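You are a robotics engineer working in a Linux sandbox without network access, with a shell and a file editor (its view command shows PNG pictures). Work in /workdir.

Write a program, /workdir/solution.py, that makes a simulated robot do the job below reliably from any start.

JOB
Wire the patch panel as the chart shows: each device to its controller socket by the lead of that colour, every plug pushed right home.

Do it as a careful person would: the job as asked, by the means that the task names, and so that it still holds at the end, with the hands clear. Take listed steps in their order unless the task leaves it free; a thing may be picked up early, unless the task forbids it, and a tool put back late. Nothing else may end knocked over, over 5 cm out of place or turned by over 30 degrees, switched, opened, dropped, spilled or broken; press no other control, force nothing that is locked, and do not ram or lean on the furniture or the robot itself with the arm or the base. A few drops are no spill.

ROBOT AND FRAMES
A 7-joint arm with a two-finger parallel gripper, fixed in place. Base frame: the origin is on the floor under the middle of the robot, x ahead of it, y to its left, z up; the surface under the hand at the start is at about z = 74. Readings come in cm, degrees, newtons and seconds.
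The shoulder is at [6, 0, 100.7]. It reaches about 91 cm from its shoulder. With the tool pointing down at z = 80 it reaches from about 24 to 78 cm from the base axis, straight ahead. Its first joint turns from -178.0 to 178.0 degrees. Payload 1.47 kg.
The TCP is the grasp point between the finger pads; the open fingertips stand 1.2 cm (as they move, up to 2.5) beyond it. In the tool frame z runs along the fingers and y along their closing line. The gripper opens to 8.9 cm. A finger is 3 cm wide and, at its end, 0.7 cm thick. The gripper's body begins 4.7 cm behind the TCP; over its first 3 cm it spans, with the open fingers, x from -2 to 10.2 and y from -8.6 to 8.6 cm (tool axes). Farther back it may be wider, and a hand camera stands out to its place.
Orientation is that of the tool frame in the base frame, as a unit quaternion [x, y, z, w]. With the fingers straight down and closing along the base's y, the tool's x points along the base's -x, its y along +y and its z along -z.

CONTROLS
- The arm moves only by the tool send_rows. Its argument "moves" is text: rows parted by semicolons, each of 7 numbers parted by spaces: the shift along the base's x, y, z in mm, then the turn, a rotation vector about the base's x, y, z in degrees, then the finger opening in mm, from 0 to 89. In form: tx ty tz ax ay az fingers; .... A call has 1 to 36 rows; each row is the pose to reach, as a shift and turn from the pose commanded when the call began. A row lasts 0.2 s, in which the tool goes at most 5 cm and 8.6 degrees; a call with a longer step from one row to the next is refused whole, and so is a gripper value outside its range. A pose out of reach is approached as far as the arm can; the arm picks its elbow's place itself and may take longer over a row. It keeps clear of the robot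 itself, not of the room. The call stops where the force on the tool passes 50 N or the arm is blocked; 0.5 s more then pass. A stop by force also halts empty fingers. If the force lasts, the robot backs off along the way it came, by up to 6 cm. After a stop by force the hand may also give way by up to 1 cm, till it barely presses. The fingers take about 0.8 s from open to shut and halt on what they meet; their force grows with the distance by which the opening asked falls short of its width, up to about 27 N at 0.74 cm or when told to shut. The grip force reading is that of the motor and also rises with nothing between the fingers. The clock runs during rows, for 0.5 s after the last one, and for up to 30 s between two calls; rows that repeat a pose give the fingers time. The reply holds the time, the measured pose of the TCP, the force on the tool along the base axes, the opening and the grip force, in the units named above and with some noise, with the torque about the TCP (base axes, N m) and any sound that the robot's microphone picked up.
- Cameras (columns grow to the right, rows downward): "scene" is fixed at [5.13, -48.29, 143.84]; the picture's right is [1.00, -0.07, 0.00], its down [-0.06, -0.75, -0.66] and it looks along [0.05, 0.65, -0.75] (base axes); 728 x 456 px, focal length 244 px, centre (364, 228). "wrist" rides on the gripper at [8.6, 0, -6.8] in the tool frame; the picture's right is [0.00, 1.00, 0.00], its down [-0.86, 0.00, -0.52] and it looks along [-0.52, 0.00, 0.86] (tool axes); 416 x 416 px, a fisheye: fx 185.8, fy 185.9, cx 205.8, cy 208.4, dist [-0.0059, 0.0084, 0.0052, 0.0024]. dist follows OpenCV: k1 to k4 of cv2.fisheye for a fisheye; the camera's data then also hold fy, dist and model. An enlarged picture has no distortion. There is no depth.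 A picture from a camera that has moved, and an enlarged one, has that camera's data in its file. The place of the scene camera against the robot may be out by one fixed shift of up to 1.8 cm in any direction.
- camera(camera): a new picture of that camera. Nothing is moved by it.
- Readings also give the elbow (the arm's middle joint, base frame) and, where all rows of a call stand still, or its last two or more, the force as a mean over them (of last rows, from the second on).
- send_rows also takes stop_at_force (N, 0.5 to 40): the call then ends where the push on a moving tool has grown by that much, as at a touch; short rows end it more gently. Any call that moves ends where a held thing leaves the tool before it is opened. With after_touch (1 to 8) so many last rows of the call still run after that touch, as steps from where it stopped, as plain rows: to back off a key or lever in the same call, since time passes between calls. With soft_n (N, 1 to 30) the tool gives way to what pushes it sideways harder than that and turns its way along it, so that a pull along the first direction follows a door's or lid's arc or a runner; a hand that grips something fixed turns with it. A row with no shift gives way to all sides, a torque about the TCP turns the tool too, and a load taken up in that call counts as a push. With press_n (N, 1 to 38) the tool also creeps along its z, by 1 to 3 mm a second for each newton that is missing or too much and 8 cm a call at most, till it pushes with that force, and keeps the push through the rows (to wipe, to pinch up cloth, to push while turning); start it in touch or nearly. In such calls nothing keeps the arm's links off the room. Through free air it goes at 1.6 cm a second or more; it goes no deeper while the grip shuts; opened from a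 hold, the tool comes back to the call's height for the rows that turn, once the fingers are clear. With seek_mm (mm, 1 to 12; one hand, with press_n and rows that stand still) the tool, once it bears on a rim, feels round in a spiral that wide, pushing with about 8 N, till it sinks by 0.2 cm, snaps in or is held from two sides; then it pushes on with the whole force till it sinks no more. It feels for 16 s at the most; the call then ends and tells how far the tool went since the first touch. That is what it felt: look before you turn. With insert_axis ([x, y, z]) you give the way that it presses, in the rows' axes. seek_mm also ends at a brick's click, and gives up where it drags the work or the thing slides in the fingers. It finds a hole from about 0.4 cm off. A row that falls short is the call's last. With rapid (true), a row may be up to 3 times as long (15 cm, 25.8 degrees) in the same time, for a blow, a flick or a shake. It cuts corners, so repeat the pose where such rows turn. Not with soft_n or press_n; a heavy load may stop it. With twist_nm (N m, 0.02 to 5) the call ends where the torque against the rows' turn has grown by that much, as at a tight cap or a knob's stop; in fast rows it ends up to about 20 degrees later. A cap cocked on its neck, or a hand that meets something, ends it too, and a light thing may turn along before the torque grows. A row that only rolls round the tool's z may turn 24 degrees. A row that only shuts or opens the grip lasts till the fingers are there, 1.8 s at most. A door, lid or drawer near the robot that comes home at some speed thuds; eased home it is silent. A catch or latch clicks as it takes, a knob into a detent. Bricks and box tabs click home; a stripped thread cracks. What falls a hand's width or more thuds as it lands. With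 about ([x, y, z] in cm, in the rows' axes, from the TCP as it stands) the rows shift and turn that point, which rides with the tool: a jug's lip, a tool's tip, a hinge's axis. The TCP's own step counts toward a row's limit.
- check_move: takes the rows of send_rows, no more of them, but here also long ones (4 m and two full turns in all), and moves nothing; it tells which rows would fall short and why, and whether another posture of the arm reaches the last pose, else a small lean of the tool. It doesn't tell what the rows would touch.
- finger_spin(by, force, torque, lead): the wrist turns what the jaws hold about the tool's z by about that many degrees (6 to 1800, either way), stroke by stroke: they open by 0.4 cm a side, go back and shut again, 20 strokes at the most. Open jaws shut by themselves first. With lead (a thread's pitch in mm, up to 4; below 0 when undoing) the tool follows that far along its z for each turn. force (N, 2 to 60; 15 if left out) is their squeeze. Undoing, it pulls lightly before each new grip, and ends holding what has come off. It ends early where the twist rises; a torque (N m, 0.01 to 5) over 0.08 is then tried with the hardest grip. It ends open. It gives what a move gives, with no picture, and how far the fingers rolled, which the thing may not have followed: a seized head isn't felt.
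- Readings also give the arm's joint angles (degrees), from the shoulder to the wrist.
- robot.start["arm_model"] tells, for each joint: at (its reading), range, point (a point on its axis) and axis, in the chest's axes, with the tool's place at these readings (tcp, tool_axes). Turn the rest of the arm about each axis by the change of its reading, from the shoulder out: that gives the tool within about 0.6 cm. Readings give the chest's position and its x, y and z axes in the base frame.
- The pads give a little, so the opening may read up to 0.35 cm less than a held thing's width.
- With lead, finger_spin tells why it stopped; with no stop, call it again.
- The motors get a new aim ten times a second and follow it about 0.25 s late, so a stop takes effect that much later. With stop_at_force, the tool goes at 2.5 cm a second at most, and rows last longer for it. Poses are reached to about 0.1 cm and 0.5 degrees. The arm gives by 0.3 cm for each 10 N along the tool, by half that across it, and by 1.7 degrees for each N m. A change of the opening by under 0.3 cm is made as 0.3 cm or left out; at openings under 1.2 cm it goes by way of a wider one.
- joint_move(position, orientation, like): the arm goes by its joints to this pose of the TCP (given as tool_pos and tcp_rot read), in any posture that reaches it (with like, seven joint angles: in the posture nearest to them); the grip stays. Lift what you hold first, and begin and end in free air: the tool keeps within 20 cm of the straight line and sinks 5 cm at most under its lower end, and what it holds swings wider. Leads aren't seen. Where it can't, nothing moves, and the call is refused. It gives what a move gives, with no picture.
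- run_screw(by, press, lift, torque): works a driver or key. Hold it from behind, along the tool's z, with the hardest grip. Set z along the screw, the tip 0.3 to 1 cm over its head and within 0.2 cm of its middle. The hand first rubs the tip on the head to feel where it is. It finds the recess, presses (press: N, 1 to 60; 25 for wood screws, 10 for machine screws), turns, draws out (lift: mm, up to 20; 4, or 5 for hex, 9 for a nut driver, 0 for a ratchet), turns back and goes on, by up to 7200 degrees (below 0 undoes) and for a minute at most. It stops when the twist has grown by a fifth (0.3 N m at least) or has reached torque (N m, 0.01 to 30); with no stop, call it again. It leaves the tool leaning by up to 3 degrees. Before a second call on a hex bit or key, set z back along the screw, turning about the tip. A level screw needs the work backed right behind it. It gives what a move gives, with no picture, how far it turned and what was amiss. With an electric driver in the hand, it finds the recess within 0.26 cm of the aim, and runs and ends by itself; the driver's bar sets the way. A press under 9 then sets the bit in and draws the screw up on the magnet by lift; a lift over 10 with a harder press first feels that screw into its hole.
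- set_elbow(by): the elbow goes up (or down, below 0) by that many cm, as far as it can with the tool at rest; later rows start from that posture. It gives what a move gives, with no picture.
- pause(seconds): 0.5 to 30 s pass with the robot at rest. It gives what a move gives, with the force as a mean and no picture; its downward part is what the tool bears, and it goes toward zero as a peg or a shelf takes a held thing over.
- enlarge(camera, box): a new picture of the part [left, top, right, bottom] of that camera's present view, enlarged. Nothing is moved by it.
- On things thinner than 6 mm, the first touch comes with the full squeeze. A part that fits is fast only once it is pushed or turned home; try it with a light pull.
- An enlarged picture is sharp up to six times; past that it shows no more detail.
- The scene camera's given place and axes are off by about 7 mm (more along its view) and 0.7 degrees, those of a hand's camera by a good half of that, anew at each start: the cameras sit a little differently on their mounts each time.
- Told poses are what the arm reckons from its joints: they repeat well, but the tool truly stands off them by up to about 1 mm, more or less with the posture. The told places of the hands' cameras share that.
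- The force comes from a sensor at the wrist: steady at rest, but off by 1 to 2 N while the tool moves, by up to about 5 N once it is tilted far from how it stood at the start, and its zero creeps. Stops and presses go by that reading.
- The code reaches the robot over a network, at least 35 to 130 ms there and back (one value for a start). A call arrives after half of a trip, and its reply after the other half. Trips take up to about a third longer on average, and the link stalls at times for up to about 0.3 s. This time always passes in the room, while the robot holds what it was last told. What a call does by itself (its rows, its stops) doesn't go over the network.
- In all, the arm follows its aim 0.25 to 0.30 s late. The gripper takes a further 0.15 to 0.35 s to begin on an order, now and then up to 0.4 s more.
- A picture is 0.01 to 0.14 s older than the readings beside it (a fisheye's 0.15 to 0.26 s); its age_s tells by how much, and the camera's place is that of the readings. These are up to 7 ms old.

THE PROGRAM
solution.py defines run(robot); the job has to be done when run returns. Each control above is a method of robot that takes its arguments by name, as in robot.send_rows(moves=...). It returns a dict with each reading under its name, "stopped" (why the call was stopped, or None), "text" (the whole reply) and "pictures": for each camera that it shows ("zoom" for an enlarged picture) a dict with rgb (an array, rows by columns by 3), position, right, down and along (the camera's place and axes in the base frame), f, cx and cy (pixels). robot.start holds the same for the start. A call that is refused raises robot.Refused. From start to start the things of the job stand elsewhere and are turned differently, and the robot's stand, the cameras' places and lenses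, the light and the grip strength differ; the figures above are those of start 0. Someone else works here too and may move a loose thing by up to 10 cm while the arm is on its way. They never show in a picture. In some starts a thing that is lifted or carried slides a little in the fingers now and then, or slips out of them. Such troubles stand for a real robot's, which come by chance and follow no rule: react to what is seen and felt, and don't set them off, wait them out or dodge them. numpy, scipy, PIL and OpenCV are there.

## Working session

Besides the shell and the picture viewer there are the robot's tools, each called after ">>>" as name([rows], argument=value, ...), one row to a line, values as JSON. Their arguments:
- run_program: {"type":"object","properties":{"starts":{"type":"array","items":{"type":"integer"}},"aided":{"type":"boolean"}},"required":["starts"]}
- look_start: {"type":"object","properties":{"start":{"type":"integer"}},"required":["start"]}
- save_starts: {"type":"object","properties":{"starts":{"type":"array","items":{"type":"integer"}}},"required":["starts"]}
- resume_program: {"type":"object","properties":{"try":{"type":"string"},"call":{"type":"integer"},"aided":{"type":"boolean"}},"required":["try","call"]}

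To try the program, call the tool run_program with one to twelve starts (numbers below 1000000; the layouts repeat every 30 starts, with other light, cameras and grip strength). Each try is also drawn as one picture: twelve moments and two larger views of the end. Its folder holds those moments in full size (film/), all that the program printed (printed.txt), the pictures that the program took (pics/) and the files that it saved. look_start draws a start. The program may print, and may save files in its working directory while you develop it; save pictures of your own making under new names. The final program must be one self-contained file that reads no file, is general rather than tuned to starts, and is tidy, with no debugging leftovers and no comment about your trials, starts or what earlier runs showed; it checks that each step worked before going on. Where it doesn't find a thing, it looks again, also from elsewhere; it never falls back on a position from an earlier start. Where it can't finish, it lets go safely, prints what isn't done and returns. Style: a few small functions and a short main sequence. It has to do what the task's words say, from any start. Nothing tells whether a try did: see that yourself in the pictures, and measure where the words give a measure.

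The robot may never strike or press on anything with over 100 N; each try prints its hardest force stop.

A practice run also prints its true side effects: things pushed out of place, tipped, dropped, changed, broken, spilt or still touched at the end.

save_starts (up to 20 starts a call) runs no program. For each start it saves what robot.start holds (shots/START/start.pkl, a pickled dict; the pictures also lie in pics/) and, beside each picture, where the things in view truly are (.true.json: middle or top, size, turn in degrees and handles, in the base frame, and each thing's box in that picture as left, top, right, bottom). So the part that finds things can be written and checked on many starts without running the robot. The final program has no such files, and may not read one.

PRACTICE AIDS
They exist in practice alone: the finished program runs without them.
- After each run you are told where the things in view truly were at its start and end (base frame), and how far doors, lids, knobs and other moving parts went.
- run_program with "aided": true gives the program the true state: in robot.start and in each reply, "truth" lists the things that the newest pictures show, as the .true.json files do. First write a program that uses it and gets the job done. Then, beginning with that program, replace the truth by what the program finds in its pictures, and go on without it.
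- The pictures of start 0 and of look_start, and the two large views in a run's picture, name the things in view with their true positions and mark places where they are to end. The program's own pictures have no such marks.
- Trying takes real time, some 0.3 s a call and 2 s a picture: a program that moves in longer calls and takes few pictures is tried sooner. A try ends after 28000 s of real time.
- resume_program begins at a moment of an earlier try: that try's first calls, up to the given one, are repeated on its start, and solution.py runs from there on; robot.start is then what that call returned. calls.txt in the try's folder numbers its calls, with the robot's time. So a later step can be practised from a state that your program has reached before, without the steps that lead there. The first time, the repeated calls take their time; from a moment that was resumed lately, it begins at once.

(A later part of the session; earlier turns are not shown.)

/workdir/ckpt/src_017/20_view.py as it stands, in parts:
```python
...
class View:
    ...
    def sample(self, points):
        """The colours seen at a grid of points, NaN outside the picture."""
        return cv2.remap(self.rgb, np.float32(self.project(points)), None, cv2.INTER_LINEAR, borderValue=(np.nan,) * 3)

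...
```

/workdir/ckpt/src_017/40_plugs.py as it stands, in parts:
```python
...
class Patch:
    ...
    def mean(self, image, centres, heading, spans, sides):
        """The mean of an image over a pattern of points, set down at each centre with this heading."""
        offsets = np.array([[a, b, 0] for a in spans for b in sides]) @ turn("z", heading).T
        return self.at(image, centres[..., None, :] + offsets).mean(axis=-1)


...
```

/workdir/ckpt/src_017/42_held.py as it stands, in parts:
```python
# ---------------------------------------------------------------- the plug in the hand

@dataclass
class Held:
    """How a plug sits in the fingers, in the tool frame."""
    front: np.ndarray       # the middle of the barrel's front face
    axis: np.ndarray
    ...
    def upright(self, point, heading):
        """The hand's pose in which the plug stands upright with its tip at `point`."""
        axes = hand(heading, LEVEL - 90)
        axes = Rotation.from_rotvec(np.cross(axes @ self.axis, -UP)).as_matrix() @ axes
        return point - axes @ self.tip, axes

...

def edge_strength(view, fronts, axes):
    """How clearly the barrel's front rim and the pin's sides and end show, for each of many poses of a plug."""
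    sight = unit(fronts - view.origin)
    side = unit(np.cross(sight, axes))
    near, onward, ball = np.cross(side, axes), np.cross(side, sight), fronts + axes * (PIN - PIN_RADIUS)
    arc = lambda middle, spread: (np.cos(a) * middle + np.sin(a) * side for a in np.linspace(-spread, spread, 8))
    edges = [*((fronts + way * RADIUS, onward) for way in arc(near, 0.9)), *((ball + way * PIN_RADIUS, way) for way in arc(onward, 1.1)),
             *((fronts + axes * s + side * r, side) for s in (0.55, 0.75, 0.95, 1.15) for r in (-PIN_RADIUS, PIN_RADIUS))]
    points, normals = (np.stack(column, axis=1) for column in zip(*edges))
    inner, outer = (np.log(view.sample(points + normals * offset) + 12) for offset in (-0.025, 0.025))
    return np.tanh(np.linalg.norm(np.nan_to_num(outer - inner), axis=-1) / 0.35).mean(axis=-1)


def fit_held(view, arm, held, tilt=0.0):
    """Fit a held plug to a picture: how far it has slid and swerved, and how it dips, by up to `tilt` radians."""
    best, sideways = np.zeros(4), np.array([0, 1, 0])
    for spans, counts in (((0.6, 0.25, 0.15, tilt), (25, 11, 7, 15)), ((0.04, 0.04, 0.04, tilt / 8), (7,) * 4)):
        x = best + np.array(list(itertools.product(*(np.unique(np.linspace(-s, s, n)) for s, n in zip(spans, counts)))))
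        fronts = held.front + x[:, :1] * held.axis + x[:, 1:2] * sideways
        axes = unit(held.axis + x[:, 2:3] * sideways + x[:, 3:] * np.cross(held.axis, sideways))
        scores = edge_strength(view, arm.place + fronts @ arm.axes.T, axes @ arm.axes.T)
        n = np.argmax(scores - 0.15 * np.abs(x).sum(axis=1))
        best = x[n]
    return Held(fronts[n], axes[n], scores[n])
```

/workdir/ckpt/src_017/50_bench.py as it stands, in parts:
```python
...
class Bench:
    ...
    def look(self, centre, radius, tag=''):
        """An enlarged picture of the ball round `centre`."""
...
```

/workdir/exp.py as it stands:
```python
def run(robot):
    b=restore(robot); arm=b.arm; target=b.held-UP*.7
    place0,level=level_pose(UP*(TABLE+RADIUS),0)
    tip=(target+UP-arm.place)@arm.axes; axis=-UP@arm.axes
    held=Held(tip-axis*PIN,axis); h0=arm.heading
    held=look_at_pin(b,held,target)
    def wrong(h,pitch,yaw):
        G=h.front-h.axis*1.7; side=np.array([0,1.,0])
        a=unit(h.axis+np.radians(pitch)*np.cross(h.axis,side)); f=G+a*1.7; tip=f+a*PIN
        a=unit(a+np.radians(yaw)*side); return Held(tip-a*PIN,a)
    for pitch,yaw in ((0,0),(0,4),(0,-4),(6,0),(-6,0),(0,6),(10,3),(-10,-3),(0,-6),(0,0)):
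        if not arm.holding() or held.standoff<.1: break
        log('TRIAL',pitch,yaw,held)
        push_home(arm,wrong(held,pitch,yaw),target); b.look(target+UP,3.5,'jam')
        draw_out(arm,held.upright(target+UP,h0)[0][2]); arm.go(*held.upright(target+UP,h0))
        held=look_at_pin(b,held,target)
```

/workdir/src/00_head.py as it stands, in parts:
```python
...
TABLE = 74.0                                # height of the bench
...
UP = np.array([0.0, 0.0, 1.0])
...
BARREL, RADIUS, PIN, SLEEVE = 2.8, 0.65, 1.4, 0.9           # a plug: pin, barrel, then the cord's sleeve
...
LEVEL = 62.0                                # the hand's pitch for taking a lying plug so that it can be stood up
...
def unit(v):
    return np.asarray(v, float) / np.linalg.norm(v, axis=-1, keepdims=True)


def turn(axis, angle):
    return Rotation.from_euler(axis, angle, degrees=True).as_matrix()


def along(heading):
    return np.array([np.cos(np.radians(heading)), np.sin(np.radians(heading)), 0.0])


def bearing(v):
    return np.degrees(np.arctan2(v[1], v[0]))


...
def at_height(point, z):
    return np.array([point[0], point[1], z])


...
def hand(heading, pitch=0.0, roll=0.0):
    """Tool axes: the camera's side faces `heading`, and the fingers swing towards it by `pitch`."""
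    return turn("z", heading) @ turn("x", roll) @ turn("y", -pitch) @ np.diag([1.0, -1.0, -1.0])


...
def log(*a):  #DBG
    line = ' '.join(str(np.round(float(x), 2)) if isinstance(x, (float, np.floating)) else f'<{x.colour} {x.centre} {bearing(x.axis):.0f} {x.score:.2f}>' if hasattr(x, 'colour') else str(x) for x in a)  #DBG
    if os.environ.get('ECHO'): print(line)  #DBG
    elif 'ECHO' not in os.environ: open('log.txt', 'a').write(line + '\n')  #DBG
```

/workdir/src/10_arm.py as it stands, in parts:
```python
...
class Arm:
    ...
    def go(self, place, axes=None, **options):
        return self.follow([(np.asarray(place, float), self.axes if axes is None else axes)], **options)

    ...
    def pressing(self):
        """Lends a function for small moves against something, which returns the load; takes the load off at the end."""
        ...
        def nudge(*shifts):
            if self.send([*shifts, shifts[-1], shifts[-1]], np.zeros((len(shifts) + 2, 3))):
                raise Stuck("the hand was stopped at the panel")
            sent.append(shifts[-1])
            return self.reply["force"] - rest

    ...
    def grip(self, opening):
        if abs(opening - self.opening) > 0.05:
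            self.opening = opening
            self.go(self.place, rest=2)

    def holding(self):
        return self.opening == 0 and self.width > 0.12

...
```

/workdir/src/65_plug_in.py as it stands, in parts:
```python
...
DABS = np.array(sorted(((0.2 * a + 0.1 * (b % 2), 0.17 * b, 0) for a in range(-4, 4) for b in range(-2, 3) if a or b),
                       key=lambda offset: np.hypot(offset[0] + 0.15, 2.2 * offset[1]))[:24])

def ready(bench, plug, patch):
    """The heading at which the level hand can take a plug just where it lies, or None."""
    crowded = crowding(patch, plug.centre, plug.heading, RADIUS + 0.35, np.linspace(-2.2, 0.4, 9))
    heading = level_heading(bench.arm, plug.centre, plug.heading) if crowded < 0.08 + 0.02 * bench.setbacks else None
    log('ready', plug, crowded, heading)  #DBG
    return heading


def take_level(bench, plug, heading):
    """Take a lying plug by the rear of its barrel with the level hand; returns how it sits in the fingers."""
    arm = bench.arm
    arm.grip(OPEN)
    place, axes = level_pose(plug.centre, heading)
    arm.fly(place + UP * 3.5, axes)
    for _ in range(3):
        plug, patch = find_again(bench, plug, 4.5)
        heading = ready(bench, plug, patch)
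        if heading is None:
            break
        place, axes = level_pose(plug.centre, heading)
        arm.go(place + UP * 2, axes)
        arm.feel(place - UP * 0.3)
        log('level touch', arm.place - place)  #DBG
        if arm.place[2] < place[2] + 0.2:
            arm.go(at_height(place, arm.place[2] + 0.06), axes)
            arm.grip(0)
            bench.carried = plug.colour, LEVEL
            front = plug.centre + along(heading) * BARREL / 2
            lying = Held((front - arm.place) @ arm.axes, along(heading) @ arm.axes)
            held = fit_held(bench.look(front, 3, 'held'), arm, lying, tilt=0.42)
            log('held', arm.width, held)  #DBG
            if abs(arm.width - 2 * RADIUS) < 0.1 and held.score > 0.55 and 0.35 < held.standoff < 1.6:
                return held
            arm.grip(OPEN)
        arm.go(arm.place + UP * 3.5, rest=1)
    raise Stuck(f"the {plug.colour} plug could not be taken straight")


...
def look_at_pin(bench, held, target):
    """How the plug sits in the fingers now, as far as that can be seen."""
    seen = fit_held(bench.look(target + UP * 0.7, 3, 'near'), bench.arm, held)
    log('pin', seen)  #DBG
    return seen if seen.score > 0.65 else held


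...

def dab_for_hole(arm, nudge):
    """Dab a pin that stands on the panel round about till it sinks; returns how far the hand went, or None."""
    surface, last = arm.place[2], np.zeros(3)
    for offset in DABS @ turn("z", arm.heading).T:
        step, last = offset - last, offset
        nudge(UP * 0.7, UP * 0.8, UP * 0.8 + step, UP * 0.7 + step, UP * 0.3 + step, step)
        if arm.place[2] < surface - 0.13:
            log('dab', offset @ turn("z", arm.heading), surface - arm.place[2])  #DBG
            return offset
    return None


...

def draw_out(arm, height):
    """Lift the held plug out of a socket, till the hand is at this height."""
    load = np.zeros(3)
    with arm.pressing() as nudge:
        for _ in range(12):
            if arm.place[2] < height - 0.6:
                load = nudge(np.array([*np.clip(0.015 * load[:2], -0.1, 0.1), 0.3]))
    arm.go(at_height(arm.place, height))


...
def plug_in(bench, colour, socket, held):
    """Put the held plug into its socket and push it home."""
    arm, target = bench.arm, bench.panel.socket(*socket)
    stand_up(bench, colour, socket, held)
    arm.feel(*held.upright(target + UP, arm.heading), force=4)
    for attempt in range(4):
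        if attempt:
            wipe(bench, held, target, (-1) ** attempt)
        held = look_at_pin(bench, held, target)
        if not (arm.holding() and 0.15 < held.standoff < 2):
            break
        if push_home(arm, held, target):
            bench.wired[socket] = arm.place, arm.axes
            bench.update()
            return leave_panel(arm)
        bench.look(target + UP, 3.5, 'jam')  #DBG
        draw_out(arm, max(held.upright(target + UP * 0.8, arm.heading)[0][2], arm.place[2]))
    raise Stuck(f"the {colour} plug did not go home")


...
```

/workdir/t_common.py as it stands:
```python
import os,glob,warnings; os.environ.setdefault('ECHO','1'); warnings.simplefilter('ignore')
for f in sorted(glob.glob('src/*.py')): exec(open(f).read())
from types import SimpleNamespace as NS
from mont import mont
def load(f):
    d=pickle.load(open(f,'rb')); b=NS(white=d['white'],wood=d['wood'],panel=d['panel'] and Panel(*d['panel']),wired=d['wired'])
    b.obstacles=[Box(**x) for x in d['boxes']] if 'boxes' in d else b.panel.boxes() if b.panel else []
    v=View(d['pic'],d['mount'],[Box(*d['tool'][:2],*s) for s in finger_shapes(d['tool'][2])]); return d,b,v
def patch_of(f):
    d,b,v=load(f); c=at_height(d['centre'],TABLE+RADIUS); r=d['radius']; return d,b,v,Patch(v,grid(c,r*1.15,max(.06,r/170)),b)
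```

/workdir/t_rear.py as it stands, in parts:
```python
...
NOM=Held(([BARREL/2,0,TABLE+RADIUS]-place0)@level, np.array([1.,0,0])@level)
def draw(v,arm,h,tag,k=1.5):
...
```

View /workdir/v/m.jpg

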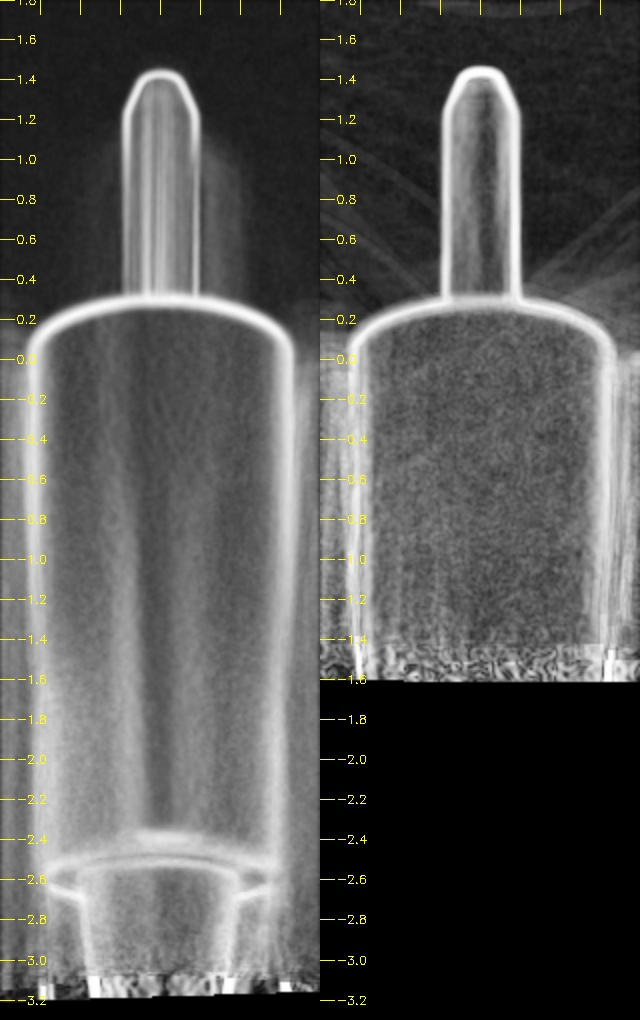

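```bash
cd /workdir && cat > ed.py <<'E'
def sub(f,a,b):
    f='src/'+f if '/' not in f else f
    s=open(f).read(); assert s.count(a)==1,(f,a,s.count(a)); open(f,'w').write(s.replace(a,b))
def between(f,a,b,new):
    f='src/'+f if '/' not in f else f
    s=open(f).read(); i=s.index(a); j=s.index(b,i) if b else len(s); open(f,'w').write(s[:i]+new+s[j:])
E
python - <<'E'
from ed import *
between('42_held.py','def edge_strength',None,'''def edge_strength(view, fronts, axes):
    """How clearly the barrel's front rim and the pin's outline show, for each of many poses of a plug."""
    sight = unit(fronts - view.origin)
    side = unit(np.cross(sight, axes))
    near, onward = np.cross(side, axes), np.cross(side, sight)
    arc = lambda count: (np.cos(a) * near + np.sin(a) * side for a in np.linspace(-0.9, 0.9, count))
    edges = [*((fronts + way * RADIUS, onward) for way in arc(8)), *((fronts + axes * PIN + way * 0.1, onward) for way in arc(5)),
             *((fronts + axes * s + side * r * sign, side) for s, r in PIN_OUTLINE for sign in (-1, 1))]
    points, normals = (np.stack(column, axis=1) for column in zip(*edges))
    inner, outer = (np.log(view.sample(points + normals * offset) + 12) for offset in (-0.025, 0.025))
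    return np.tanh(np.linalg.norm(np.nan_to_num(outer - inner), axis=-1) / 0.35).mean(axis=-1)


def fit_held(view, arm, held, pivot):
    """Fit a held plug to a picture: how far it has slid, swerved and swung about a point `pivot` behind its front."""
    best, sideways = np.zeros(4), np.array([0, 1, 0])
    for spans, counts in (((0.6, 0.25, 0.15, 0.42), (25, 11, 5, 21)), ((0.04, 0.04, 0.05, 0.05), (7,) * 4)):
        x = best + np.array(list(itertools.product(*(np.linspace(-s, s, n) for s, n in zip(spans, counts)))))
        swung = unit(held.axis + x[:, 3:] * np.cross(held.axis, sideways))
        fronts = held.front + (swung - held.axis) * pivot + x[:, :1] * swung + x[:, 1:2] * sideways
        axes = unit(swung + x[:, 2:3] * sideways)
        scores = edge_strength(view, arm.place + fronts @ arm.axes.T, axes @ arm.axes.T)
        n = np.argmax(scores - np.abs(x) @ [0.15, 0.15, 0.3, 0.3])
        best = x[n]
    return Held(fronts[n], axes[n], scores[n])


''')
sub('42_held.py','in the hand\n\n','in the hand\n\nPIN_OUTLINE = (0.55, 0.18), (0.85, 0.18), (1.15, 0.18), (1.26, 0.155), (1.34, 0.12)      # its radius along its length\n\n\n')
sub('65_plug_in.py','lying, tilt=0.42)','lying, pivot=0)')
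sub('65_plug_in.py',"bench.arm, held)","bench.arm, held, pivot=1.7)")
E
cat > t_pit.py <<'E'
import sys; exec(open('t_rear.py').read().split("if __name__")[0])
from multiprocessing import Pool
def job(run):
  h=None; out=[]; L=open(run+'/log.txt').read().split('\n')
  for f in sorted(glob.glob(f'{run}/v*_held.pkl')+glob.glob(f'{run}/v*_near.pkl')):
    d,b,v=load(f); arm=NS(place=d['tool'][0],axes=d['tool'][1]); n=int(os.path.basename(f)[1:4])
    i=next(k for k,l in enumerate(L) if l.startswith(f'  pic {n} '))
    if d['tag']=='held':
        nom=Held((at_height(arm.place+arm.axes@NOM.front,TABLE+RADIUS)-arm.place)@arm.axes,NOM.axis); h=fit_held(v,arm,nom,0); old=L[i+1]
    elif h is not None:
        g=fit_held(v,arm,h,1.7); s=next((l for l in L[i:] if l.startswith(('SEAT','STUCK'))),''); t=s.split()
        res='ok' if s.startswith('SEAT True True') else 'stuck' if t[0]=='STUCK' else 'MISS' if float(t[-1].split(':')[0])<.45 else 'jam'
        aim=(arm.place+arm.axes@g.tip-d['centre'])@turn('z',bearing(np.cross(UP,arm.axes[:,1])))
        out.append((res,f'{run[14:]}/{n} {L[i+1][4:10]} {res} old{old.split()[4]} {h} -> {g} aim {aim[:2]}',draw(v,arm,g,f'{run[14:]}/{n} {res}|'+str(g)[15:],1.5)[:330])); h=None
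  return out
if __name__=='__main__':
  R=sum(Pool(8).map(job,sorted(glob.glob('runs/'+sys.argv[1]+'*'))),[]); R.sort(key=lambda r:r[0])
  for r in R: print(r[1])
  ims=[cv2.resize(r[2],(210,330)) for r in R[:27]]; cv2.imwrite('v/m.jpg',np.vstack([np.hstack(ims[k:k+9]) for k in (0,9,18)]))
E
nproc; time python t_pit.py 017 > v/pit.txt; grep -v ' ok ' v/pit.txt; grep ' ok ' v/pit.txt | sed 's/.* old/old/; s/<off[0-9.]* y[-0-9.]* //g; s/ w[-0-9]*//g; s/\[ */[/; s/ [ -]*[0-9.]* *\]//; s/ aim / /; s/[<>\[]//g; s/sc0//g' | paste - - - | cut -c1-150
```

```text
2
0/81 (0, 3) MISS oldp3 <off0.66 y0.01 p3 w-2 sc0.88> -> <off0.79 y-0.08 p6 w-1 sc0.82> aim [-0.1   0.07]
0/93 (1, 4) MISS oldp1 <off0.64 y0.03 p1 w-1 sc0.79> -> <off0.52 y0.07 p-0 w-1 sc0.73> aim [0.06 0.02]
0/102 (1, 4) MISS oldp3 <off0.69 y0.05 p1 w-1 sc0.83> -> <off0.51 y-0.00 p-3 w-1 sc0.72> aim [0.21 0.02]
0/129 (1, 2) MISS oldp-3 <off0.56 y0.16 p-3 w-2 sc0.85> -> <off0.36 y0.08 p-5 w-2 sc0.62> aim [0.11 0.05]
1/23 (1, 0) MISS oldp-0 <off0.71 y-0.00 p1 w0 sc0.78> -> <off0.54 y-0.00 p1 w0 sc0.96> aim [-0.04  0.06]
1/76 (0, 0) MISS oldp1 <off0.61 y0.07 p1 w-1 sc0.78> -> <off0.56 y0.08 p4 w-1 sc0.84> aim [-0.07  0.1 ]
1/112 (0, 3) MISS oldp-0 <off0.69 y0.05 p1 w0 sc0.83> -> <off0.62 y-0.01 p3 w1 sc0.85> aim [-0.1  0.1]
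1/153 (1, 1) MISS oldp1 <off0.77 y-0.01 p1 w0 sc0.82> -> <off0.89 y0.01 p5 w-1 sc0.72> aim [-0.27  0.  ]
1/166 (1, 1) MISS oldp19 <off1.18 y0.00 p21 w1 sc0.72> -> <off1.39 y0.05 p22 w1 sc0.88> aim [-0.1  -0.02]
1/180 (1, 1) MISS oldp21 <off1.08 y0.05 p21 w0 sc0.74> -> <off0.80 y0.00 p22 w0 sc0.87> aim [0.08 0.04]
13/69 (0, 4) MISS oldp-14 <off0.40 y0.13 p-13 w0 sc0.94> -> <off0.28 y0.14 p-14 w1 sc0.89> aim [ 0.05 -0.02]
13/85 (1, 5) MISS oldp10 <off0.89 y0.14 p11 w-1 sc0.80> -> <off0.63 y0.11 p6 w0 sc0.87> aim [0.22 0.07]
13/99 (1, 5) MISS oldp9 <off0.65 y0.01 p9 w0 sc0.81> -> <off0.50 y0.08 p9 w0 sc0.86> aim [ 0.05 -0.11]
13/125 (0, 2) MISS oldp-7 <off0.57 y0.04 p-6 w0 sc0.89> -> <off0.53 y0.40 p-4 w-9 sc0.90> aim [ 0.03 -0.3 ]
2/113 (0, 4) MISS oldp1 <off0.71 y-0.02 p1 w0 sc0.85> -> <off0.53 y-0.05 p-0 w0 sc0.74> aim [0.07 0.02]
2/124 (1, 5) MISS oldp-0 <off0.77 y-0.00 p1 w0 sc0.87> -> <off0.70 y-0.05 p-3 w0 sc0.93> aim [0.15 0.09]
2/192 (0, 2) MISS oldp1 <off0.73 y0.05 p1 w0 sc0.88> -> <off1.18 y0.01 p12 w0 sc0.83> aim [-0.55  0.17]
3/91 (1, 0) MISS oldp-1 <off0.74 y-0.28 p-0 w3 sc0.84> -> <off0.56 y0.01 p-5 w-0 sc0.92> aim [ 0.35 -0.37]
3/109 (1, 3) MISS oldp1 <off0.76 y-0.03 p1 w0 sc0.85> -> <off0.87 y0.01 p1 w1 sc0.77> aim [ 0.02 -0.04]
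1/95 (0, 5) jam oldp1 <off0.74 y0.04 p1 w0 sc0.82> -> <off0.72 y0.01 p2 w-1 sc0.78> aim [-0.06 -0.02]
1/136 (1, 4) jam oldp1 <off0.69 y-0.17 p0 w4 sc0.89> -> <off0.53 y-0.11 p1 w2 sc0.76> aim [ 0.02 -0.04]
13/38 (1, 0) jam oldp-0 <off0.69 y-0.06 p1 w0 sc0.80> -> <off0.64 y-0.06 p1 w0 sc0.94> aim [0.03 0.02]
18/18 (0, 3) jam oldp1 <off0.71 y0.06 p0 w-1 sc0.82> -> <off0.86 y0.01 p3 w-2 sc0.80> aim [-0.12  0.12]
18/67 (0, 5) jam oldp6 <off0.81 y-0.04 p4 w-1 sc0.74> -> <off0.73 y-0.05 p4 w-1 sc0.87> aim [ 0.13 -0.1 ]
18/74 (1, 3) jam oldp1 <off0.70 y-0.36 p1 w3 sc0.83> -> <off0.68 y-0.31 p1 w3 sc0.94> aim [-0.01 -0.15]
18/86 (0, 2) jam oldp1 <off0.68 y0.01 p1 w0 sc0.86> -> <off0.59 y-0.16 p-0 w3 sc0.76> aim [0.12 0.19]
18/93 (1, 1) jam oldp2 <off0.66 y0.01 p0 w-1 sc0.76> -> <off0.51 y0.08 p0 w-2 sc0.93> aim [-0.02 -0.05]
2/23 (1, 2) jam oldp0 <off0.69 y0.03 p1 w0 sc0.89> -> <off0.61 y0.00 p1 w0 sc0.96> aim [-0.04  0.06]
2/69 (1, 0) jam oldp1 <off0.81 y0.24 p3 w0 sc0.73> -> <off0.81 y0.43 p0 w-7 sc0.97> aim [ 0.07 -0.12]
2/162 (0, 2) jam oldp0 <off0.83 y0.02 p1 w0 sc0.87> -> <off0.79 y-0.21 p3 w4 sc0.86> aim [-0.13  0.24]
2/178 (0, 2) jam oldp4 <off0.74 y0.02 p4 w0 sc0.87> -> <off0.73 y0.05 p4 w0 sc0.98> aim [-0.02 -0.01]
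3/33 (0, 3) jam oldp0 <off0.85 y-0.31 p1 w5 sc0.85> -> <off0.94 y-0.26 p3 w5 sc0.85> aim [-0.08 -0.12]
3/65 (0, 2) jam oldp1 <off0.74 y-0.01 p1 w0 sc0.88> -> <off0.78 y0.05 p5 w-2 sc0.87> aim [-0.15 -0.01]
3/123 (1, 3) jam oldp0 <off0.65 y-0.08 p1 w1 sc0.82> -> <off1.00 y-0.05 p10 w1 sc0.88> aim [-0.59 -0.03]
6/48 (0, 1) jam oldp20 <off1.11 y0.01 p23 w0 sc0.62> -> <off0.93 y-0.03 p19 w1 sc0.91> aim [0.28 0.04]
6/86 (0, 4) jam oldp3 <off0.74 y0.05 p1 w0 sc0.74> -> <off0.72 y-0.03 p3 w2 sc0.81> aim [0.03 0.07]
6/103 (0, 2) jam oldp9 <off0.98 y0.02 p9 w-1 sc0.77> -> <off0.94 y-0.01 p9 w-1 sc0.83> aim [-0.06  0.09]
8/48 (0, 3) jam oldp1 <off0.68 y0.01 p1 w0 sc0.88> -> <off0.80 y-0.01 p4 w0 sc0.82> aim [-0.13 -0.03]
8/65 (0, 2) jam oldp-0 <off0.71 y-0.03 p0 w1 sc0.89> -> <off0.76 y-0.07 p1 w1 sc0.94> aim [-0.07  0.06]
8/75 (1, 1) jam oldp1 <off0.67 y-0.14 p1 w0 sc0.84> -> <off0.51 y-0.03 p1 w0 sc0.82> aim [-0.06 -0.2 ]
8/95 (1, 3) jam oldp-0 <off0.66 y-0.23 p-0 w5 sc0.87> -> <off0.65 y-0.24 p1 w4 sc0.96> aim [-0.09 -0.07]
8/117 (1, 0) jam oldp0 <off0.78 y-0.42 p0 w6 sc0.91> -> <off1.04 y-0.38 p8 w6 sc0.91> aim [-0.43 -0.06]
oldp-0 p1 .82 - p2 .85 -0.02	oldp0 p0 .87 - p0 .97 -0.06	oldp-0 p-0 .88 - p2 .86 -0.07
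oldp2 p2 .81 - p2 .94 0.02	oldp0 p1 .82 - p3 .82 -0.02	oldp1 p1 .91 - p-0 .89 0.12
oldp1 p1 .79 - p2 .78 -0.03	oldp-0 p-0 .84 - p-0 .90 0.	oldp0 p-0 .80 - p-0 .80 0.01
oldp0 p-1 .83 - p-1 .94 -0.02	oldp0 p1 .79 - p2 .85 -0.04	oldp1 p1 .83 - p1 .78 0.03
oldp1 p0 .88 - p2 .81 -0.07	oldp2 p4 .82 - p4 .95 0.11	oldp1 p0 .83 - p0 .98 0.01
oldp-0 p1 .85 - p1 .98 0.1	oldp0 p1 .80 - p3 .79 -0.15	oldp2 p1 .89 - p3 .86 -0.05
oldp-0 p1 .84 - p3 .81 -0.12	oldp-0 p1 .77 - p1 .98 -0.09	oldp0 p1 .76 - p1 .85 0.1
oldp4 p3 .85 - p4 .77 0.02	oldp-0 p-0 .85 - p-0 .96 -0.01	oldp0 p0 .81 - p1 .74 -0.04
oldp-0 p1 .84 - p3 .81 -0.15	oldp6 p5 .63 - p-4 .81 0.5	oldp-0 p0 .81 - p-0 .68 0.
oldp1 p1 .83 - p0 .96 -0.	oldp1 p1 .77 - p16 .80 -0.78	oldp4 p2 .77 - p5 .79 -0.09
oldp1 p1 .83 - p0 .95 0.05	oldp1 p1 .79 - p4 .86 -0.2	oldp3 p-0 .77 - p-0 .98 0.11
oldp7 p4 .74 - p4 .76 0.13	oldp1 p1 .79 - p-1 .85 0.14	oldp1 p1 .85 - p4 .82 -0.18
oldp1 p1 .85 - p3 .83 -0.12	oldp1 p-0 .86 - p-1 .96 0.12	oldp1 p1 .86 - p2 .84 -0.1
oldp1 p1 .84 - p1 .80 0.01	oldp3 p3 .83 - p4 .85 -0.03	oldp20 p20 .73 - p21 .83 -0.09
oldp1 p1 .82 - p1 .89 -0.02	oldp1 p0 .89 - p3 .82 -0.13	oldp-0 p-0 .87 - p1 .80 -0.12
oldp-0 p-0 .84 - p-0 .98 0.01	oldp-1 p-0 .89 - p-0 .97 0.	oldp1 p1 .85 - p1 .81 -0.05
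oldp1 p1 .85 - p1 .92 -0.03	oldp1 p1 .84 - p1 .89 0.03	oldp-0 p1 .79 - p1 .80 -0.06
oldp0 p1 .80 - p3 .77 -0.03	oldp1 p1 .84 - p1 .85 0.02	oldp8 p9 .76 - p0 .79 0.45
oldp1 p1 .72 - p1 .95 -0.07	oldp1 p1 .77 - p4 .79 -0.1	oldp1 p1 .71 - p-0 .96 0.05
oldp0 p0 .80 - p0 .91 0.01	oldp6 p4 .68 - p7 .79 -0.11	oldp1 p2 .80 - p3 .85 -0.02
oldp2 p1 .80 - p1 .86 -0.02	oldp-2 p-1 .82 - p-1 .83 -0.04	oldp1 p1 .85 - p2 .77 -0.07
oldp3 p0 .69 - p0 .92 0.05	oldp1 p0 .89 - p3 .82 -0.14	oldp-0 p0 .84 - p0 .96 -0.06
oldp-0 p-0 .85 - p-0 .94 -0.02	oldp-0 p-0 .82 - p1 .82 -0.03	oldp5 p5 .83 - p7 .81 -0.1
oldp-0 p-0 .86 - p1 .84 -0.11		
real	0m17.407s
user	0m26.929s
sys	0m6.021s
```

View /workdir/v/m.jpg

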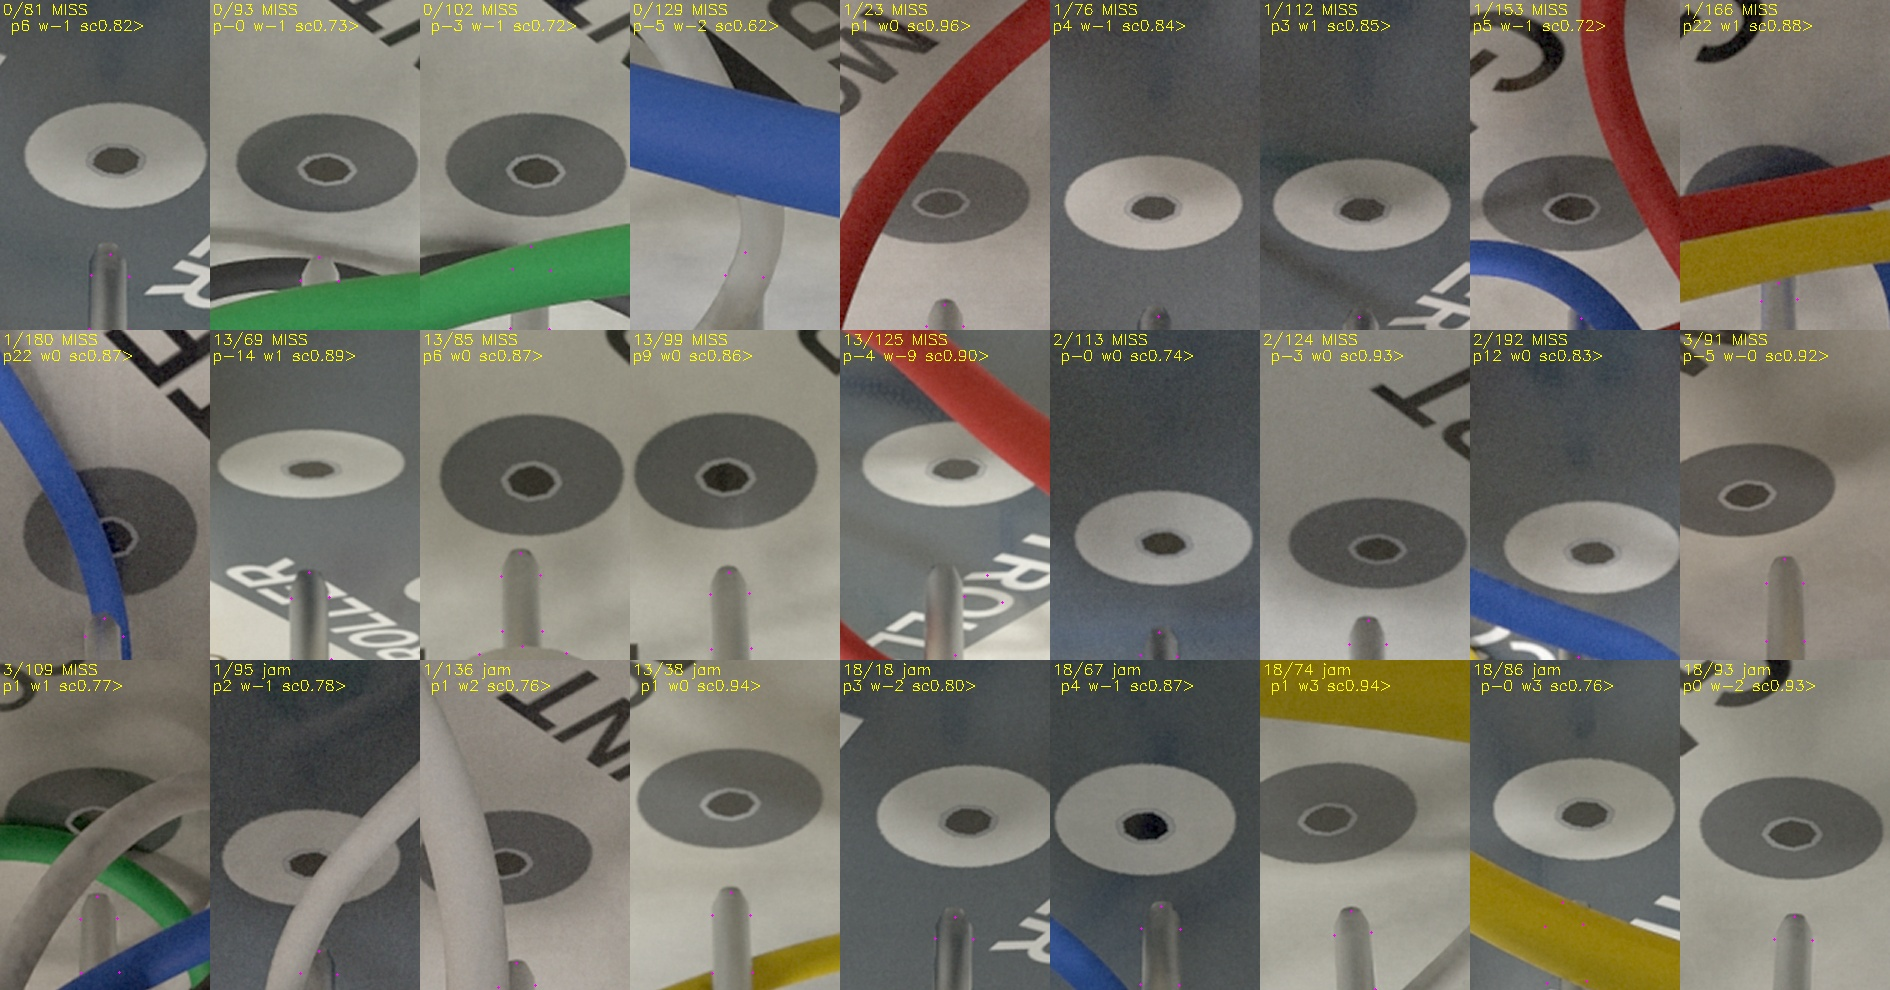

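```bash
cd /workdir && python - <<'E'
from ed import *
between('42_held.py','def fit_held',None,'''def fit_held(view, arm, held, tilt=0.0):
    """Fit a held plug to a picture: how far it has slid and swerved, and how it dips, by up to `tilt` radians."""
    best, sideways = np.zeros(4), np.array([0, 1, 0])
    for spans, counts in (((0.6, 0.25, 0.15, tilt), (25, 11, 7, 15)), ((0.04, 0.04, 0.04, tilt / 8), (7,) * 4)):
        x = best + np.array(list(itertools.product(*(np.unique(np.linspace(-s, s, n)) for s, n in zip(spans, counts)))))
        fronts = held.front + x[:, :1] * held.axis + x[:, 1:2] * sideways
        axes = unit(held.axis + x[:, 2:3] * sideways + x[:, 3:] * np.cross(held.axis, sideways))
        scores = edge_strength(view, arm.place + fronts @ arm.axes.T, axes @ arm.axes.T)
        n = np.argmax(scores - np.abs(x) @ [0.2, 0.3, 0.5, 0.2])
        best = x[n]
    return Held(fronts[n], axes[n], scores[n])


''')
f='65_plug_in.py'
sub(f,'lying, pivot=0)','lying, tilt=0.42)')
sub(f,"bench.arm, held, pivot=1.7)","bench.arm, held)")
between(f,'DABS =','\n\ndef ready','''DABS = np.array(sorted(((0.2 * a + 0.1 * (b % 2), 0.17 * b, 0) for a in range(-3, 4) for b in range(-2, 3)),
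                       key=lambda offset: np.hypot(offset[0] + 0.09, 2 * offset[1]))[:18])

''')
between(f,'def dab_for_hole','def draw_out','''def giving_way(load, rise):
    """A step up or down that also eases the side load."""
    return np.array([*np.clip(0.015 * load[:2], -0.1, 0.1), rise])


def find_hole(arm, nudge, depth):
    """Set the pin down lightly, here and there, till it sinks in; returns how far off the aim that was, or None."""
    offsets = DABS @ turn("z", arm.heading).T
    for offset, onward in zip(offsets, np.diff(offsets, axis=0)):
        load = np.zeros(3)
        trace = []  #DBG
        while load[2] < np.interp(depth(), (0.12, 0.35), (4, 9.5)):
            load = nudge(giving_way(load, -0.16))
            trace.append(f'{depth():.2f}:{load[2]:.0f}')  #DBG
            if depth() > 0.58:
                log('hole', (offset @ turn("z", arm.heading))[:2], *trace)  #DBG
                return offset
        log('dab', (offset @ turn("z", arm.heading))[:2], *trace)  #DBG
        if depth() < -0.25:
            break
        eased, over = UP * load[2] / 17, UP * (load[2] / 17 + 0.4)
        nudge(over, over, over + onward, over + onward, eased + onward)
    return None


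def seat(arm, nudge, depth, astray):
    """Press a plug whose pin is in the hole, rocking it if it binds; returns whether it went right home.

    A plug that goes home is heard to snap, jumps in and sheds its load, all at once.  On a cord it does not.
    """
    load = nudge(-astray / 2, -astray)
    trace = []  #DBG
    for _ in range(12):
        before, step = (depth(), load[2]), giving_way(load, -0.2)
        rocking = [step + along(angle) * 0.2 for angle in range(0, 400, 45)] if load[2] > 15 else []
        load = nudge(*rocking, step)
        trace.append(f'{depth():.2f}:{load[2]:.0f}' + '*' * ("snap" in str(arm.reply.get("heard"))) + 'r' * bool(rocking))  #DBG
        if "snap" in str(arm.reply.get("heard")):
            home = depth() > max(before[0] + 0.3, 1.1) and load[2] < before[1] - 1
            nudge(UP * -0.15)
            log('SEAT', home, *trace)  #DBG
            return home
        if load[2] > 19 or depth() > 1.7:
            break
    log('SEAT', False, *trace)  #DBG
    return False


def push_home(arm, held, target):
    """Find the hole at `target` with the held plug's pin and push the plug in; returns whether it went right home."""
    depth = lambda: (target - arm.place - arm.axes @ held.tip)[2]
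    arm.go(*held.upright(at_height(target, target[2] + max(-depth(), 0.3)), arm.heading))
    arm.go(*held.upright(target + UP * 0.1, arm.heading), step=0.3, rest=2, stop_at_force=3)
    with arm.pressing() as nudge:
        offset, ahead = find_hole(arm, nudge, depth), along(arm.heading)
        # A pin that was off along the pads has swung between them, and taking the hand back stands it up again.
        return offset is not None and seat(arm, nudge, depth, ahead * (offset @ ahead))


''')
sub(f,'nudge(np.array([*np.clip(0.015 * load[:2], -0.1, 0.1), 0.3]))','nudge(giving_way(load, 0.3))')
E
sed -i 's/((0,0),(0,4),(0,-4),(6,0),(-6,0),(0,6),(10,3),(-10,-3),(0,-6),(0,0))/((0,4),(0,-4),(5,0),(-5,0),(0,6),(8,3),(-8,-3),(0,-6),(0,0))/' exp.py; python mkexp.py 017_start18 18 exp.py;  python -c "
exec(open('t_common.py').read()); print(DABS[:,:2].T)"
```

```text
clock 103.8
['62 103.8 s send_rows\n', '63 103.9 s enlarge\n']
[[ 0.   -0.2   0.2  -0.4  -0.1  -0.1   0.1   0.1  -0.3  -0.3   0.4  -0.6   0.3   0.3  -0.5  -0.5   0.5   0.5 ]
 [ 0.    0.    0.    0.   -0.17  0.17 -0.17  0.17 -0.17  0.17  0.    0.   -0.17  0.17 -0.17  0.17 -0.17  0.17]]
```

>>> resume_program(try="017_start18", call=62)

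```text
start 18: the program ran to its end; ended at 515 s after 337 calls; force stops 0; side effects: patch blue lead a is still touched; picture: runs/019_start18/film.png
truly, at the start (base frame, cm): patch lead middle [67.7, 42.3, 74.2]; plug middle [56.1, 43.6, 74.6], turned -86.0 degrees; plug middle [56.4, 39.6, 74.6], turned -86.0 degrees; patch lead middle [71.0, 26.1, 74.2]; plug middle [59.6, 28.8, 74.6], turned -93.0 degrees; plug middle [59.4, 24.8, 74.6], turned -93.0 degrees; patch lead middle [52.5, 19.3, 74.2]; plug middle [41.2, 15.9, 74.6], turned -59.0 degrees; plug middle [43.3, 12.5, 74.6], turned -59.0 degrees; patch lead middle [61.4, -27.4, 74.2]; plug middle [50.9, -22.0, 74.6], turned -98.0 degrees; plug middle [50.3, -25.9, 74.6], turned -98.0 degrees; patch lead middle [49.4, -20.4, 76.5]; plug middle [38.5, -21.9, 74.6], turned -73.0 degrees; plug middle [39.7, -25.7, 74.6], turned -73.0 degrees; patch lead middle [71.7, -39.9, 74.2]
truly, at the end (base frame, cm): patch lead middle [67.7, 42.3, 74.2]; patch lead middle [71.0, 26.1, 74.2]; plug middle [41.2, 15.9, 74.6], turned -59.0 degrees; plug middle [43.3, 12.5, 74.6], turned -59.0 degrees; patch lead middle [61.4, -27.4, 74.2]; plug middle [50.9, -22.0, 74.6], turned -98.0 degrees; plug middle [50.3, -25.9, 74.6], turned -98.0 degrees; patch lead middle [47.6, -15.8, 77.5]; plug middle [51.6, -6.9, 81.6], turned -163.0 degrees; plug middle [42.9, -31.4, 74.7], turned -179.0 degrees; patch lead middle [71.7, -39.9, 74.2]; plug middle [60.2, -42.0, 74.6], turned -70.0 degrees; plug middle [61.6, -45.8, 74.6], turned -70.0 degrees; wiring chart middle [85.1, -4.2, 87.3], turned -96.0 degrees
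```

```bash
cd /workdir && r=$(ls -d runs/* | tail -1); grep -vE '^(   \.|  pic|pin)' $r/log.txt; cat $r/printed.txt
```

```text
TRIAL 0 4 <off0.73 y0.00 p1 w-0 sc0.77>
hole [0. 0.] 0.09:0 0.17:2 0.29:3 0.40:4 0.43:7 0.67:4
SEAT False 0.67:10 0.67:13 0.70:17 0.75:19r
TRIAL 0 -4 <off0.75 y-0.11 p1 w-0 sc0.79>
hole [0. 0.] 0.04:0 0.22:0 0.30:2 0.37:4 0.45:6 0.71:4
SEAT True 0.71:8 0.70:12 0.76:15 0.86:16 1.07:16r 1.48:12*r
TRIAL 5 0 <off0.67 y-0.12 p1 w-0 sc0.74>
dab [0. 0.] 0.09:1 0.09:4
dab [-0.2 -0. ] 0.17:-0 0.31:2 0.36:4 0.41:6 0.43:9 0.45:10
dab [0.2 0. ] 0.08:10
dab [-0.4 -0. ] 0.10:-0 0.26:0 0.27:2 0.36:6 0.37:7 0.42:11
dab [-0.1  -0.17] 0.08:7
dab [-0.1   0.17] 0.09:3 0.09:7
dab [ 0.1  -0.17] 0.10:1 0.12:5
dab [0.1  0.17] 0.09:1 0.13:5
dab [-0.3  -0.17] 0.13:2 0.13:5
dab [-0.3   0.17] 0.10:3 0.11:5
dab [0.4 0. ] 0.11:2 0.13:5
dab [-0.6  0. ] 0.21:1 0.33:2 0.37:5 0.38:8 0.44:11
dab [ 0.3  -0.17] 0.16:6
dab [0.3  0.17] 0.15:1 0.15:5
dab [-0.5  -0.17] 0.17:1 0.17:4 0.26:7
dab [-0.5   0.17] 0.16:3 0.17:6
dab [ 0.5  -0.17] 0.17:3 0.19:4 0.21:7
TRIAL -5 0 <off0.67 y-0.04 p1 w-0 sc0.74>
dab [0. 0.] 0.07:0 0.07:3 0.08:8
dab [-0.2  0. ] 0.08:0 0.17:2 0.32:3 0.41:4 0.45:8 0.46:9 0.52:12
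dab [ 0.2 -0. ] 0.07:9
dab [-0.4  0. ] 0.17:1 0.31:1 0.39:3 0.41:7 0.43:9 0.47:11
dab [-0.1  -0.17] 0.14:7
dab [-0.1   0.17] 0.13:4 0.14:6
dab [ 0.1  -0.17] 0.17:2 0.18:5 0.19:7
dab [0.1  0.17] 0.19:3 0.22:5 0.24:8
dab [-0.3  -0.17] 0.22:3 0.23:5 0.26:8
dab [-0.3   0.17] 0.26:0 0.27:5 0.31:6 0.37:8 0.43:10
hole [ 0.4 -0. ] 0.42:1 0.44:5 0.51:6 0.56:8 0.64:8
SEAT False 0.95:8 1.06:8 1.14:10 1.28:12 1.44:14 1.53:16 1.92:12r
TRIAL 0 6 <off0.67 y-0.04 p1 w-0 sc0.74>
hole [0. 0.] 0.12:-0 0.22:0 0.42:0 0.51:0 0.69:0
SEAT False 0.90:0 1.10:0 1.30:0 1.52:0 1.71:0
TRIAL 8 3 <off0.67 y-0.04 p1 w-0 sc0.74>
hole [0. 0.] 0.08:0 0.27:0 0.37:0 0.59:-0
SEAT False 0.69:0 0.96:0 1.14:-0 1.34:-0 1.53:0 1.77:0
TRIAL -8 -3 <off0.67 y-0.04 p1 w-0 sc0.74>
hole [0. 0.] 0.01:0 0.25:0 0.37:0 0.56:0 0.68:0
SEAT False 0.87:1 1.09:0 1.30:0 1.51:0 1.69:0 1.80:3
TRIAL 0 -6 <off0.67 y-0.04 p1 w-0 sc0.74>
hole [0. 0.] -0.05:-0 0.19:0 0.29:0 0.48:0 0.60:-0
SEAT False 0.83:0 1.01:-0 1.25:-0 1.45:0 1.64:0 1.86:0
TRIAL 0 0 <off0.67 y-0.04 p1 w-0 sc0.74>
hole [0. 0.] 0.02:0 0.22:0 0.40:0 0.52:0 0.74:-0
SEAT False 0.91:-0 1.07:-0 1.26:0 1.46:0 1.67:0 1.87:0
```

```bash
cd /workdir && python - <<'E'
from ed import *
f='65_plug_in.py'
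between(f,'DABS =','\n\ndef ready','''DABS = np.array([(0, 0), (-0.2, 0), (0.2, 0), (-0.4, 0), (0, 0), (-0.1, -0.17), (-0.1, 0.17), (0.1, 0.17), (0.1, -0.17),
                 (-0.3, -0.17), (-0.3, 0.17), (0.4, 0), (-0.6, 0), (0, 0)])
STRAIGHT = Held(np.array([2.0, 0, 2.3]), along(0) @ hand(0, LEVEL))     # a plug that sits just right in the fingers

''')
between(f,'def find_hole','def draw_out','''def depth_of(arm, held, target):
    return (target - arm.place - arm.axes @ held.tip)[2]


def find_hole(arm, held, target):
    """Set the pin down lightly at the socket, and then round about, till it sinks in; returns whether it did."""
    arm.go(*held.upright(target + UP * max(-depth_of(arm, held, target), 0.3), arm.heading))
    arm.go(*held.upright(target + UP * 0.1, arm.heading), step=0.3, rest=2, stop_at_force=3)
    axes, surface = turn("z", arm.heading)[:, :2], 0.13
    with arm.pressing() as nudge:
        for offset, onward in zip(DABS, np.diff(DABS, axis=0) @ axes.T):
            load = np.zeros(3)
            trace = []  #DBG
            while load[2] < 3 and depth_of(arm, held, target) < 0.6:
                load = nudge(giving_way(load, -0.14))
                trace.append(f'{depth_of(arm, held, target):.2f}:{load[2]:.0f}')  #DBG
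            depth = depth_of(arm, held, target)
            log('dab', offset, *trace)  #DBG
            if depth > surface + 0.15:
                # A pin that was off along the pads has swung between them; taking the hand back stands it up again.
                back = -axes[:, 0] * offset[0] - UP * 0.1
                nudge(back / 2, back)
                return True
            if depth < -0.25:
                break
            surface, eased = max(depth, -0.05), UP * (load[2] / 17 + 0.05)
            nudge(eased + UP * 0.4, eased + UP * 0.4, *[eased + UP * 0.4 + onward] * 2, eased + onward)
    return False


def seat(arm, held, target):
    """Press a plug whose pin is in the hole, and rock it if it binds; returns whether it went right home.

    A plug that goes home is heard to snap, jumps in and sheds its load, all at once.  On a cord it does not.
    """
    load, depth, home = np.zeros(3), depth_of(arm, held, target), False
    trace = []  #DBG
    with arm.pressing() as nudge:
        while depth < 1.7 and load[2] < np.interp(depth, (0.3, 0.6), (9, 18)):
            before, step = (depth, load[2]), giving_way(load, -0.2)
            rocking = [step + along(angle) * 0.2 for angle in range(0, 400, 45)] if load[2] > 14.5 else []
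            load, depth = nudge(*rocking, step), depth_of(arm, held, target)
            trace.append(f'{depth:.2f}:{load[2]:.0f}' + '*' * ("snap" in str(arm.reply.get("heard"))) + 'r' * bool(rocking))  #DBG
            if "snap" in str(arm.reply.get("heard")):
                home = depth > max(before[0] + 0.3, 1.1) and load[2] < before[1] - 1
                nudge(UP * -0.15)
                break
    log('SEAT', home, *trace)  #DBG
    return home


def push_home(arm, held, target):
    """Put the held plug into the socket at `target`; returns whether it went right home, and how it is held now."""
    if not find_hole(arm, held, target):
        return False, held
    if seat(arm, held, target):
        return True, held
    depth = depth_of(arm, held, target)
    if not 0.58 < depth < 1.0:
        return False, held
    log('REGRIP', depth)  #DBG
    arm.grip(2)                 # the socket holds a plug that is half in, and stands it straight
    arm.go(*STRAIGHT.upright(target - UP * depth, arm.heading), step=0.3, rest=1)
    arm.grip(0)
    return arm.holding() and seat(arm, STRAIGHT, target), STRAIGHT


''')
sub(f,'''        if push_home(arm, held, target):
''','''        home, held = push_home(arm, held, target)
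        if home:
''')
E
python -c "
exec(open('t_rear.py').read().split('if __name__')[0]); print(NOM.front,NOM.axis,NOM, STRAIGHT.axis)"
```

```text
[0.06 0.   4.05] [0.47 0.   0.88] <off0.69 y0.00 p0 w0 sc0.00> [0.47 0.   0.88]
```

```bash
cd /workdir && sed -i 's/np.array(\[2.0, 0, 2.3\])/np.array([0.1, 0, 4.1])/' src/65_plug_in.py && python - <<'E'
s=open('exp.py').read(); i=s.index('    for pitch,yaw')
open('exp.py','w').write(s[:i]+'''    for pitch,yaw in ((0,4),(5,0),(-5,0),(0,-5),(0,7),(8,3),(-4,-3),(3,-6),(0,0)):
        if not arm.holding() or held.standoff<.1: break
        log('TRIAL',pitch,yaw,held)
        home,h=push_home(arm,wrong(held,pitch,yaw),target); b.look(target+UP,3.5,'jam')
        if home:
            arm.grip(2); arm.go(*STRAIGHT.upright(target-UP*1.4,h0),step=.3,rest=1); arm.grip(0); held=STRAIGHT
        elif h is STRAIGHT: held=h
        draw_out(arm,held.upright(target+UP,h0)[0][2]); arm.go(*held.upright(target+UP,h0))
        held=look_at_pin(b,held,target)
''')
E
python mkexp.py 017_start18 18 exp.py
```

```text
clock 103.8
['62 103.8 s send_rows\n', '63 103.9 s enlarge\n']
```

>>> resume_program(try="017_start18", call=62)

```text
start 18: the program ran to its end; ended at 384 s after 230 calls; force stops 0; side effects: none; picture: runs/020_start18/film.png
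truly, at the start (base frame, cm): patch lead middle [67.7, 42.3, 74.2]; plug middle [56.1, 43.6, 74.6], turned -86.0 degrees; plug middle [56.4, 39.6, 74.6], turned -86.0 degrees; patch lead middle [71.0, 26.1, 74.2]; plug middle [59.6, 28.8, 74.6], turned -93.0 degrees; plug middle [59.4, 24.8, 74.6], turned -93.0 degrees; patch lead middle [52.5, 19.3, 74.2]; plug middle [41.2, 15.9, 74.6], turned -59.0 degrees; plug middle [43.3, 12.5, 74.6], turned -59.0 degrees; patch lead middle [61.4, -27.4, 74.2]; plug middle [50.9, -22.0, 74.6], turned -98.0 degrees; plug middle [50.3, -25.9, 74.6], turned -98.0 degrees; patch lead middle [49.4, -20.4, 76.5]; plug middle [38.5, -21.9, 74.6], turned -73.0 degrees; plug middle [39.7, -25.7, 74.6], turned -73.0 degrees; patch lead middle [71.7, -39.9, 74.2]
truly, at the end (base frame, cm): patch lead middle [67.7, 42.3, 74.2]; patch lead middle [71.0, 26.1, 74.2]; plug middle [41.2, 15.9, 74.6], turned -59.0 degrees; plug middle [43.3, 12.5, 74.6], turned -59.0 degrees; patch lead middle [61.4, -27.4, 74.2]; plug middle [50.9, -22.0, 74.6], turned -98.0 degrees; plug middle [50.3, -25.9, 74.6], turned -98.0 degrees; patch lead middle [42.0, -18.7, 75.7]; plug middle [55.0, -14.4, 78.1], turned -28.0 degrees; plug middle [42.4, -31.4, 74.7], turned -153.0 degrees; patch lead middle [71.7, -39.9, 74.2]; plug middle [60.2, -42.0, 74.6], turned -70.0 degrees; plug middle [61.6, -45.8, 74.6], turned -70.0 degrees; wiring chart middle [85.1, -4.2, 87.3], turned -96.0 degrees
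```

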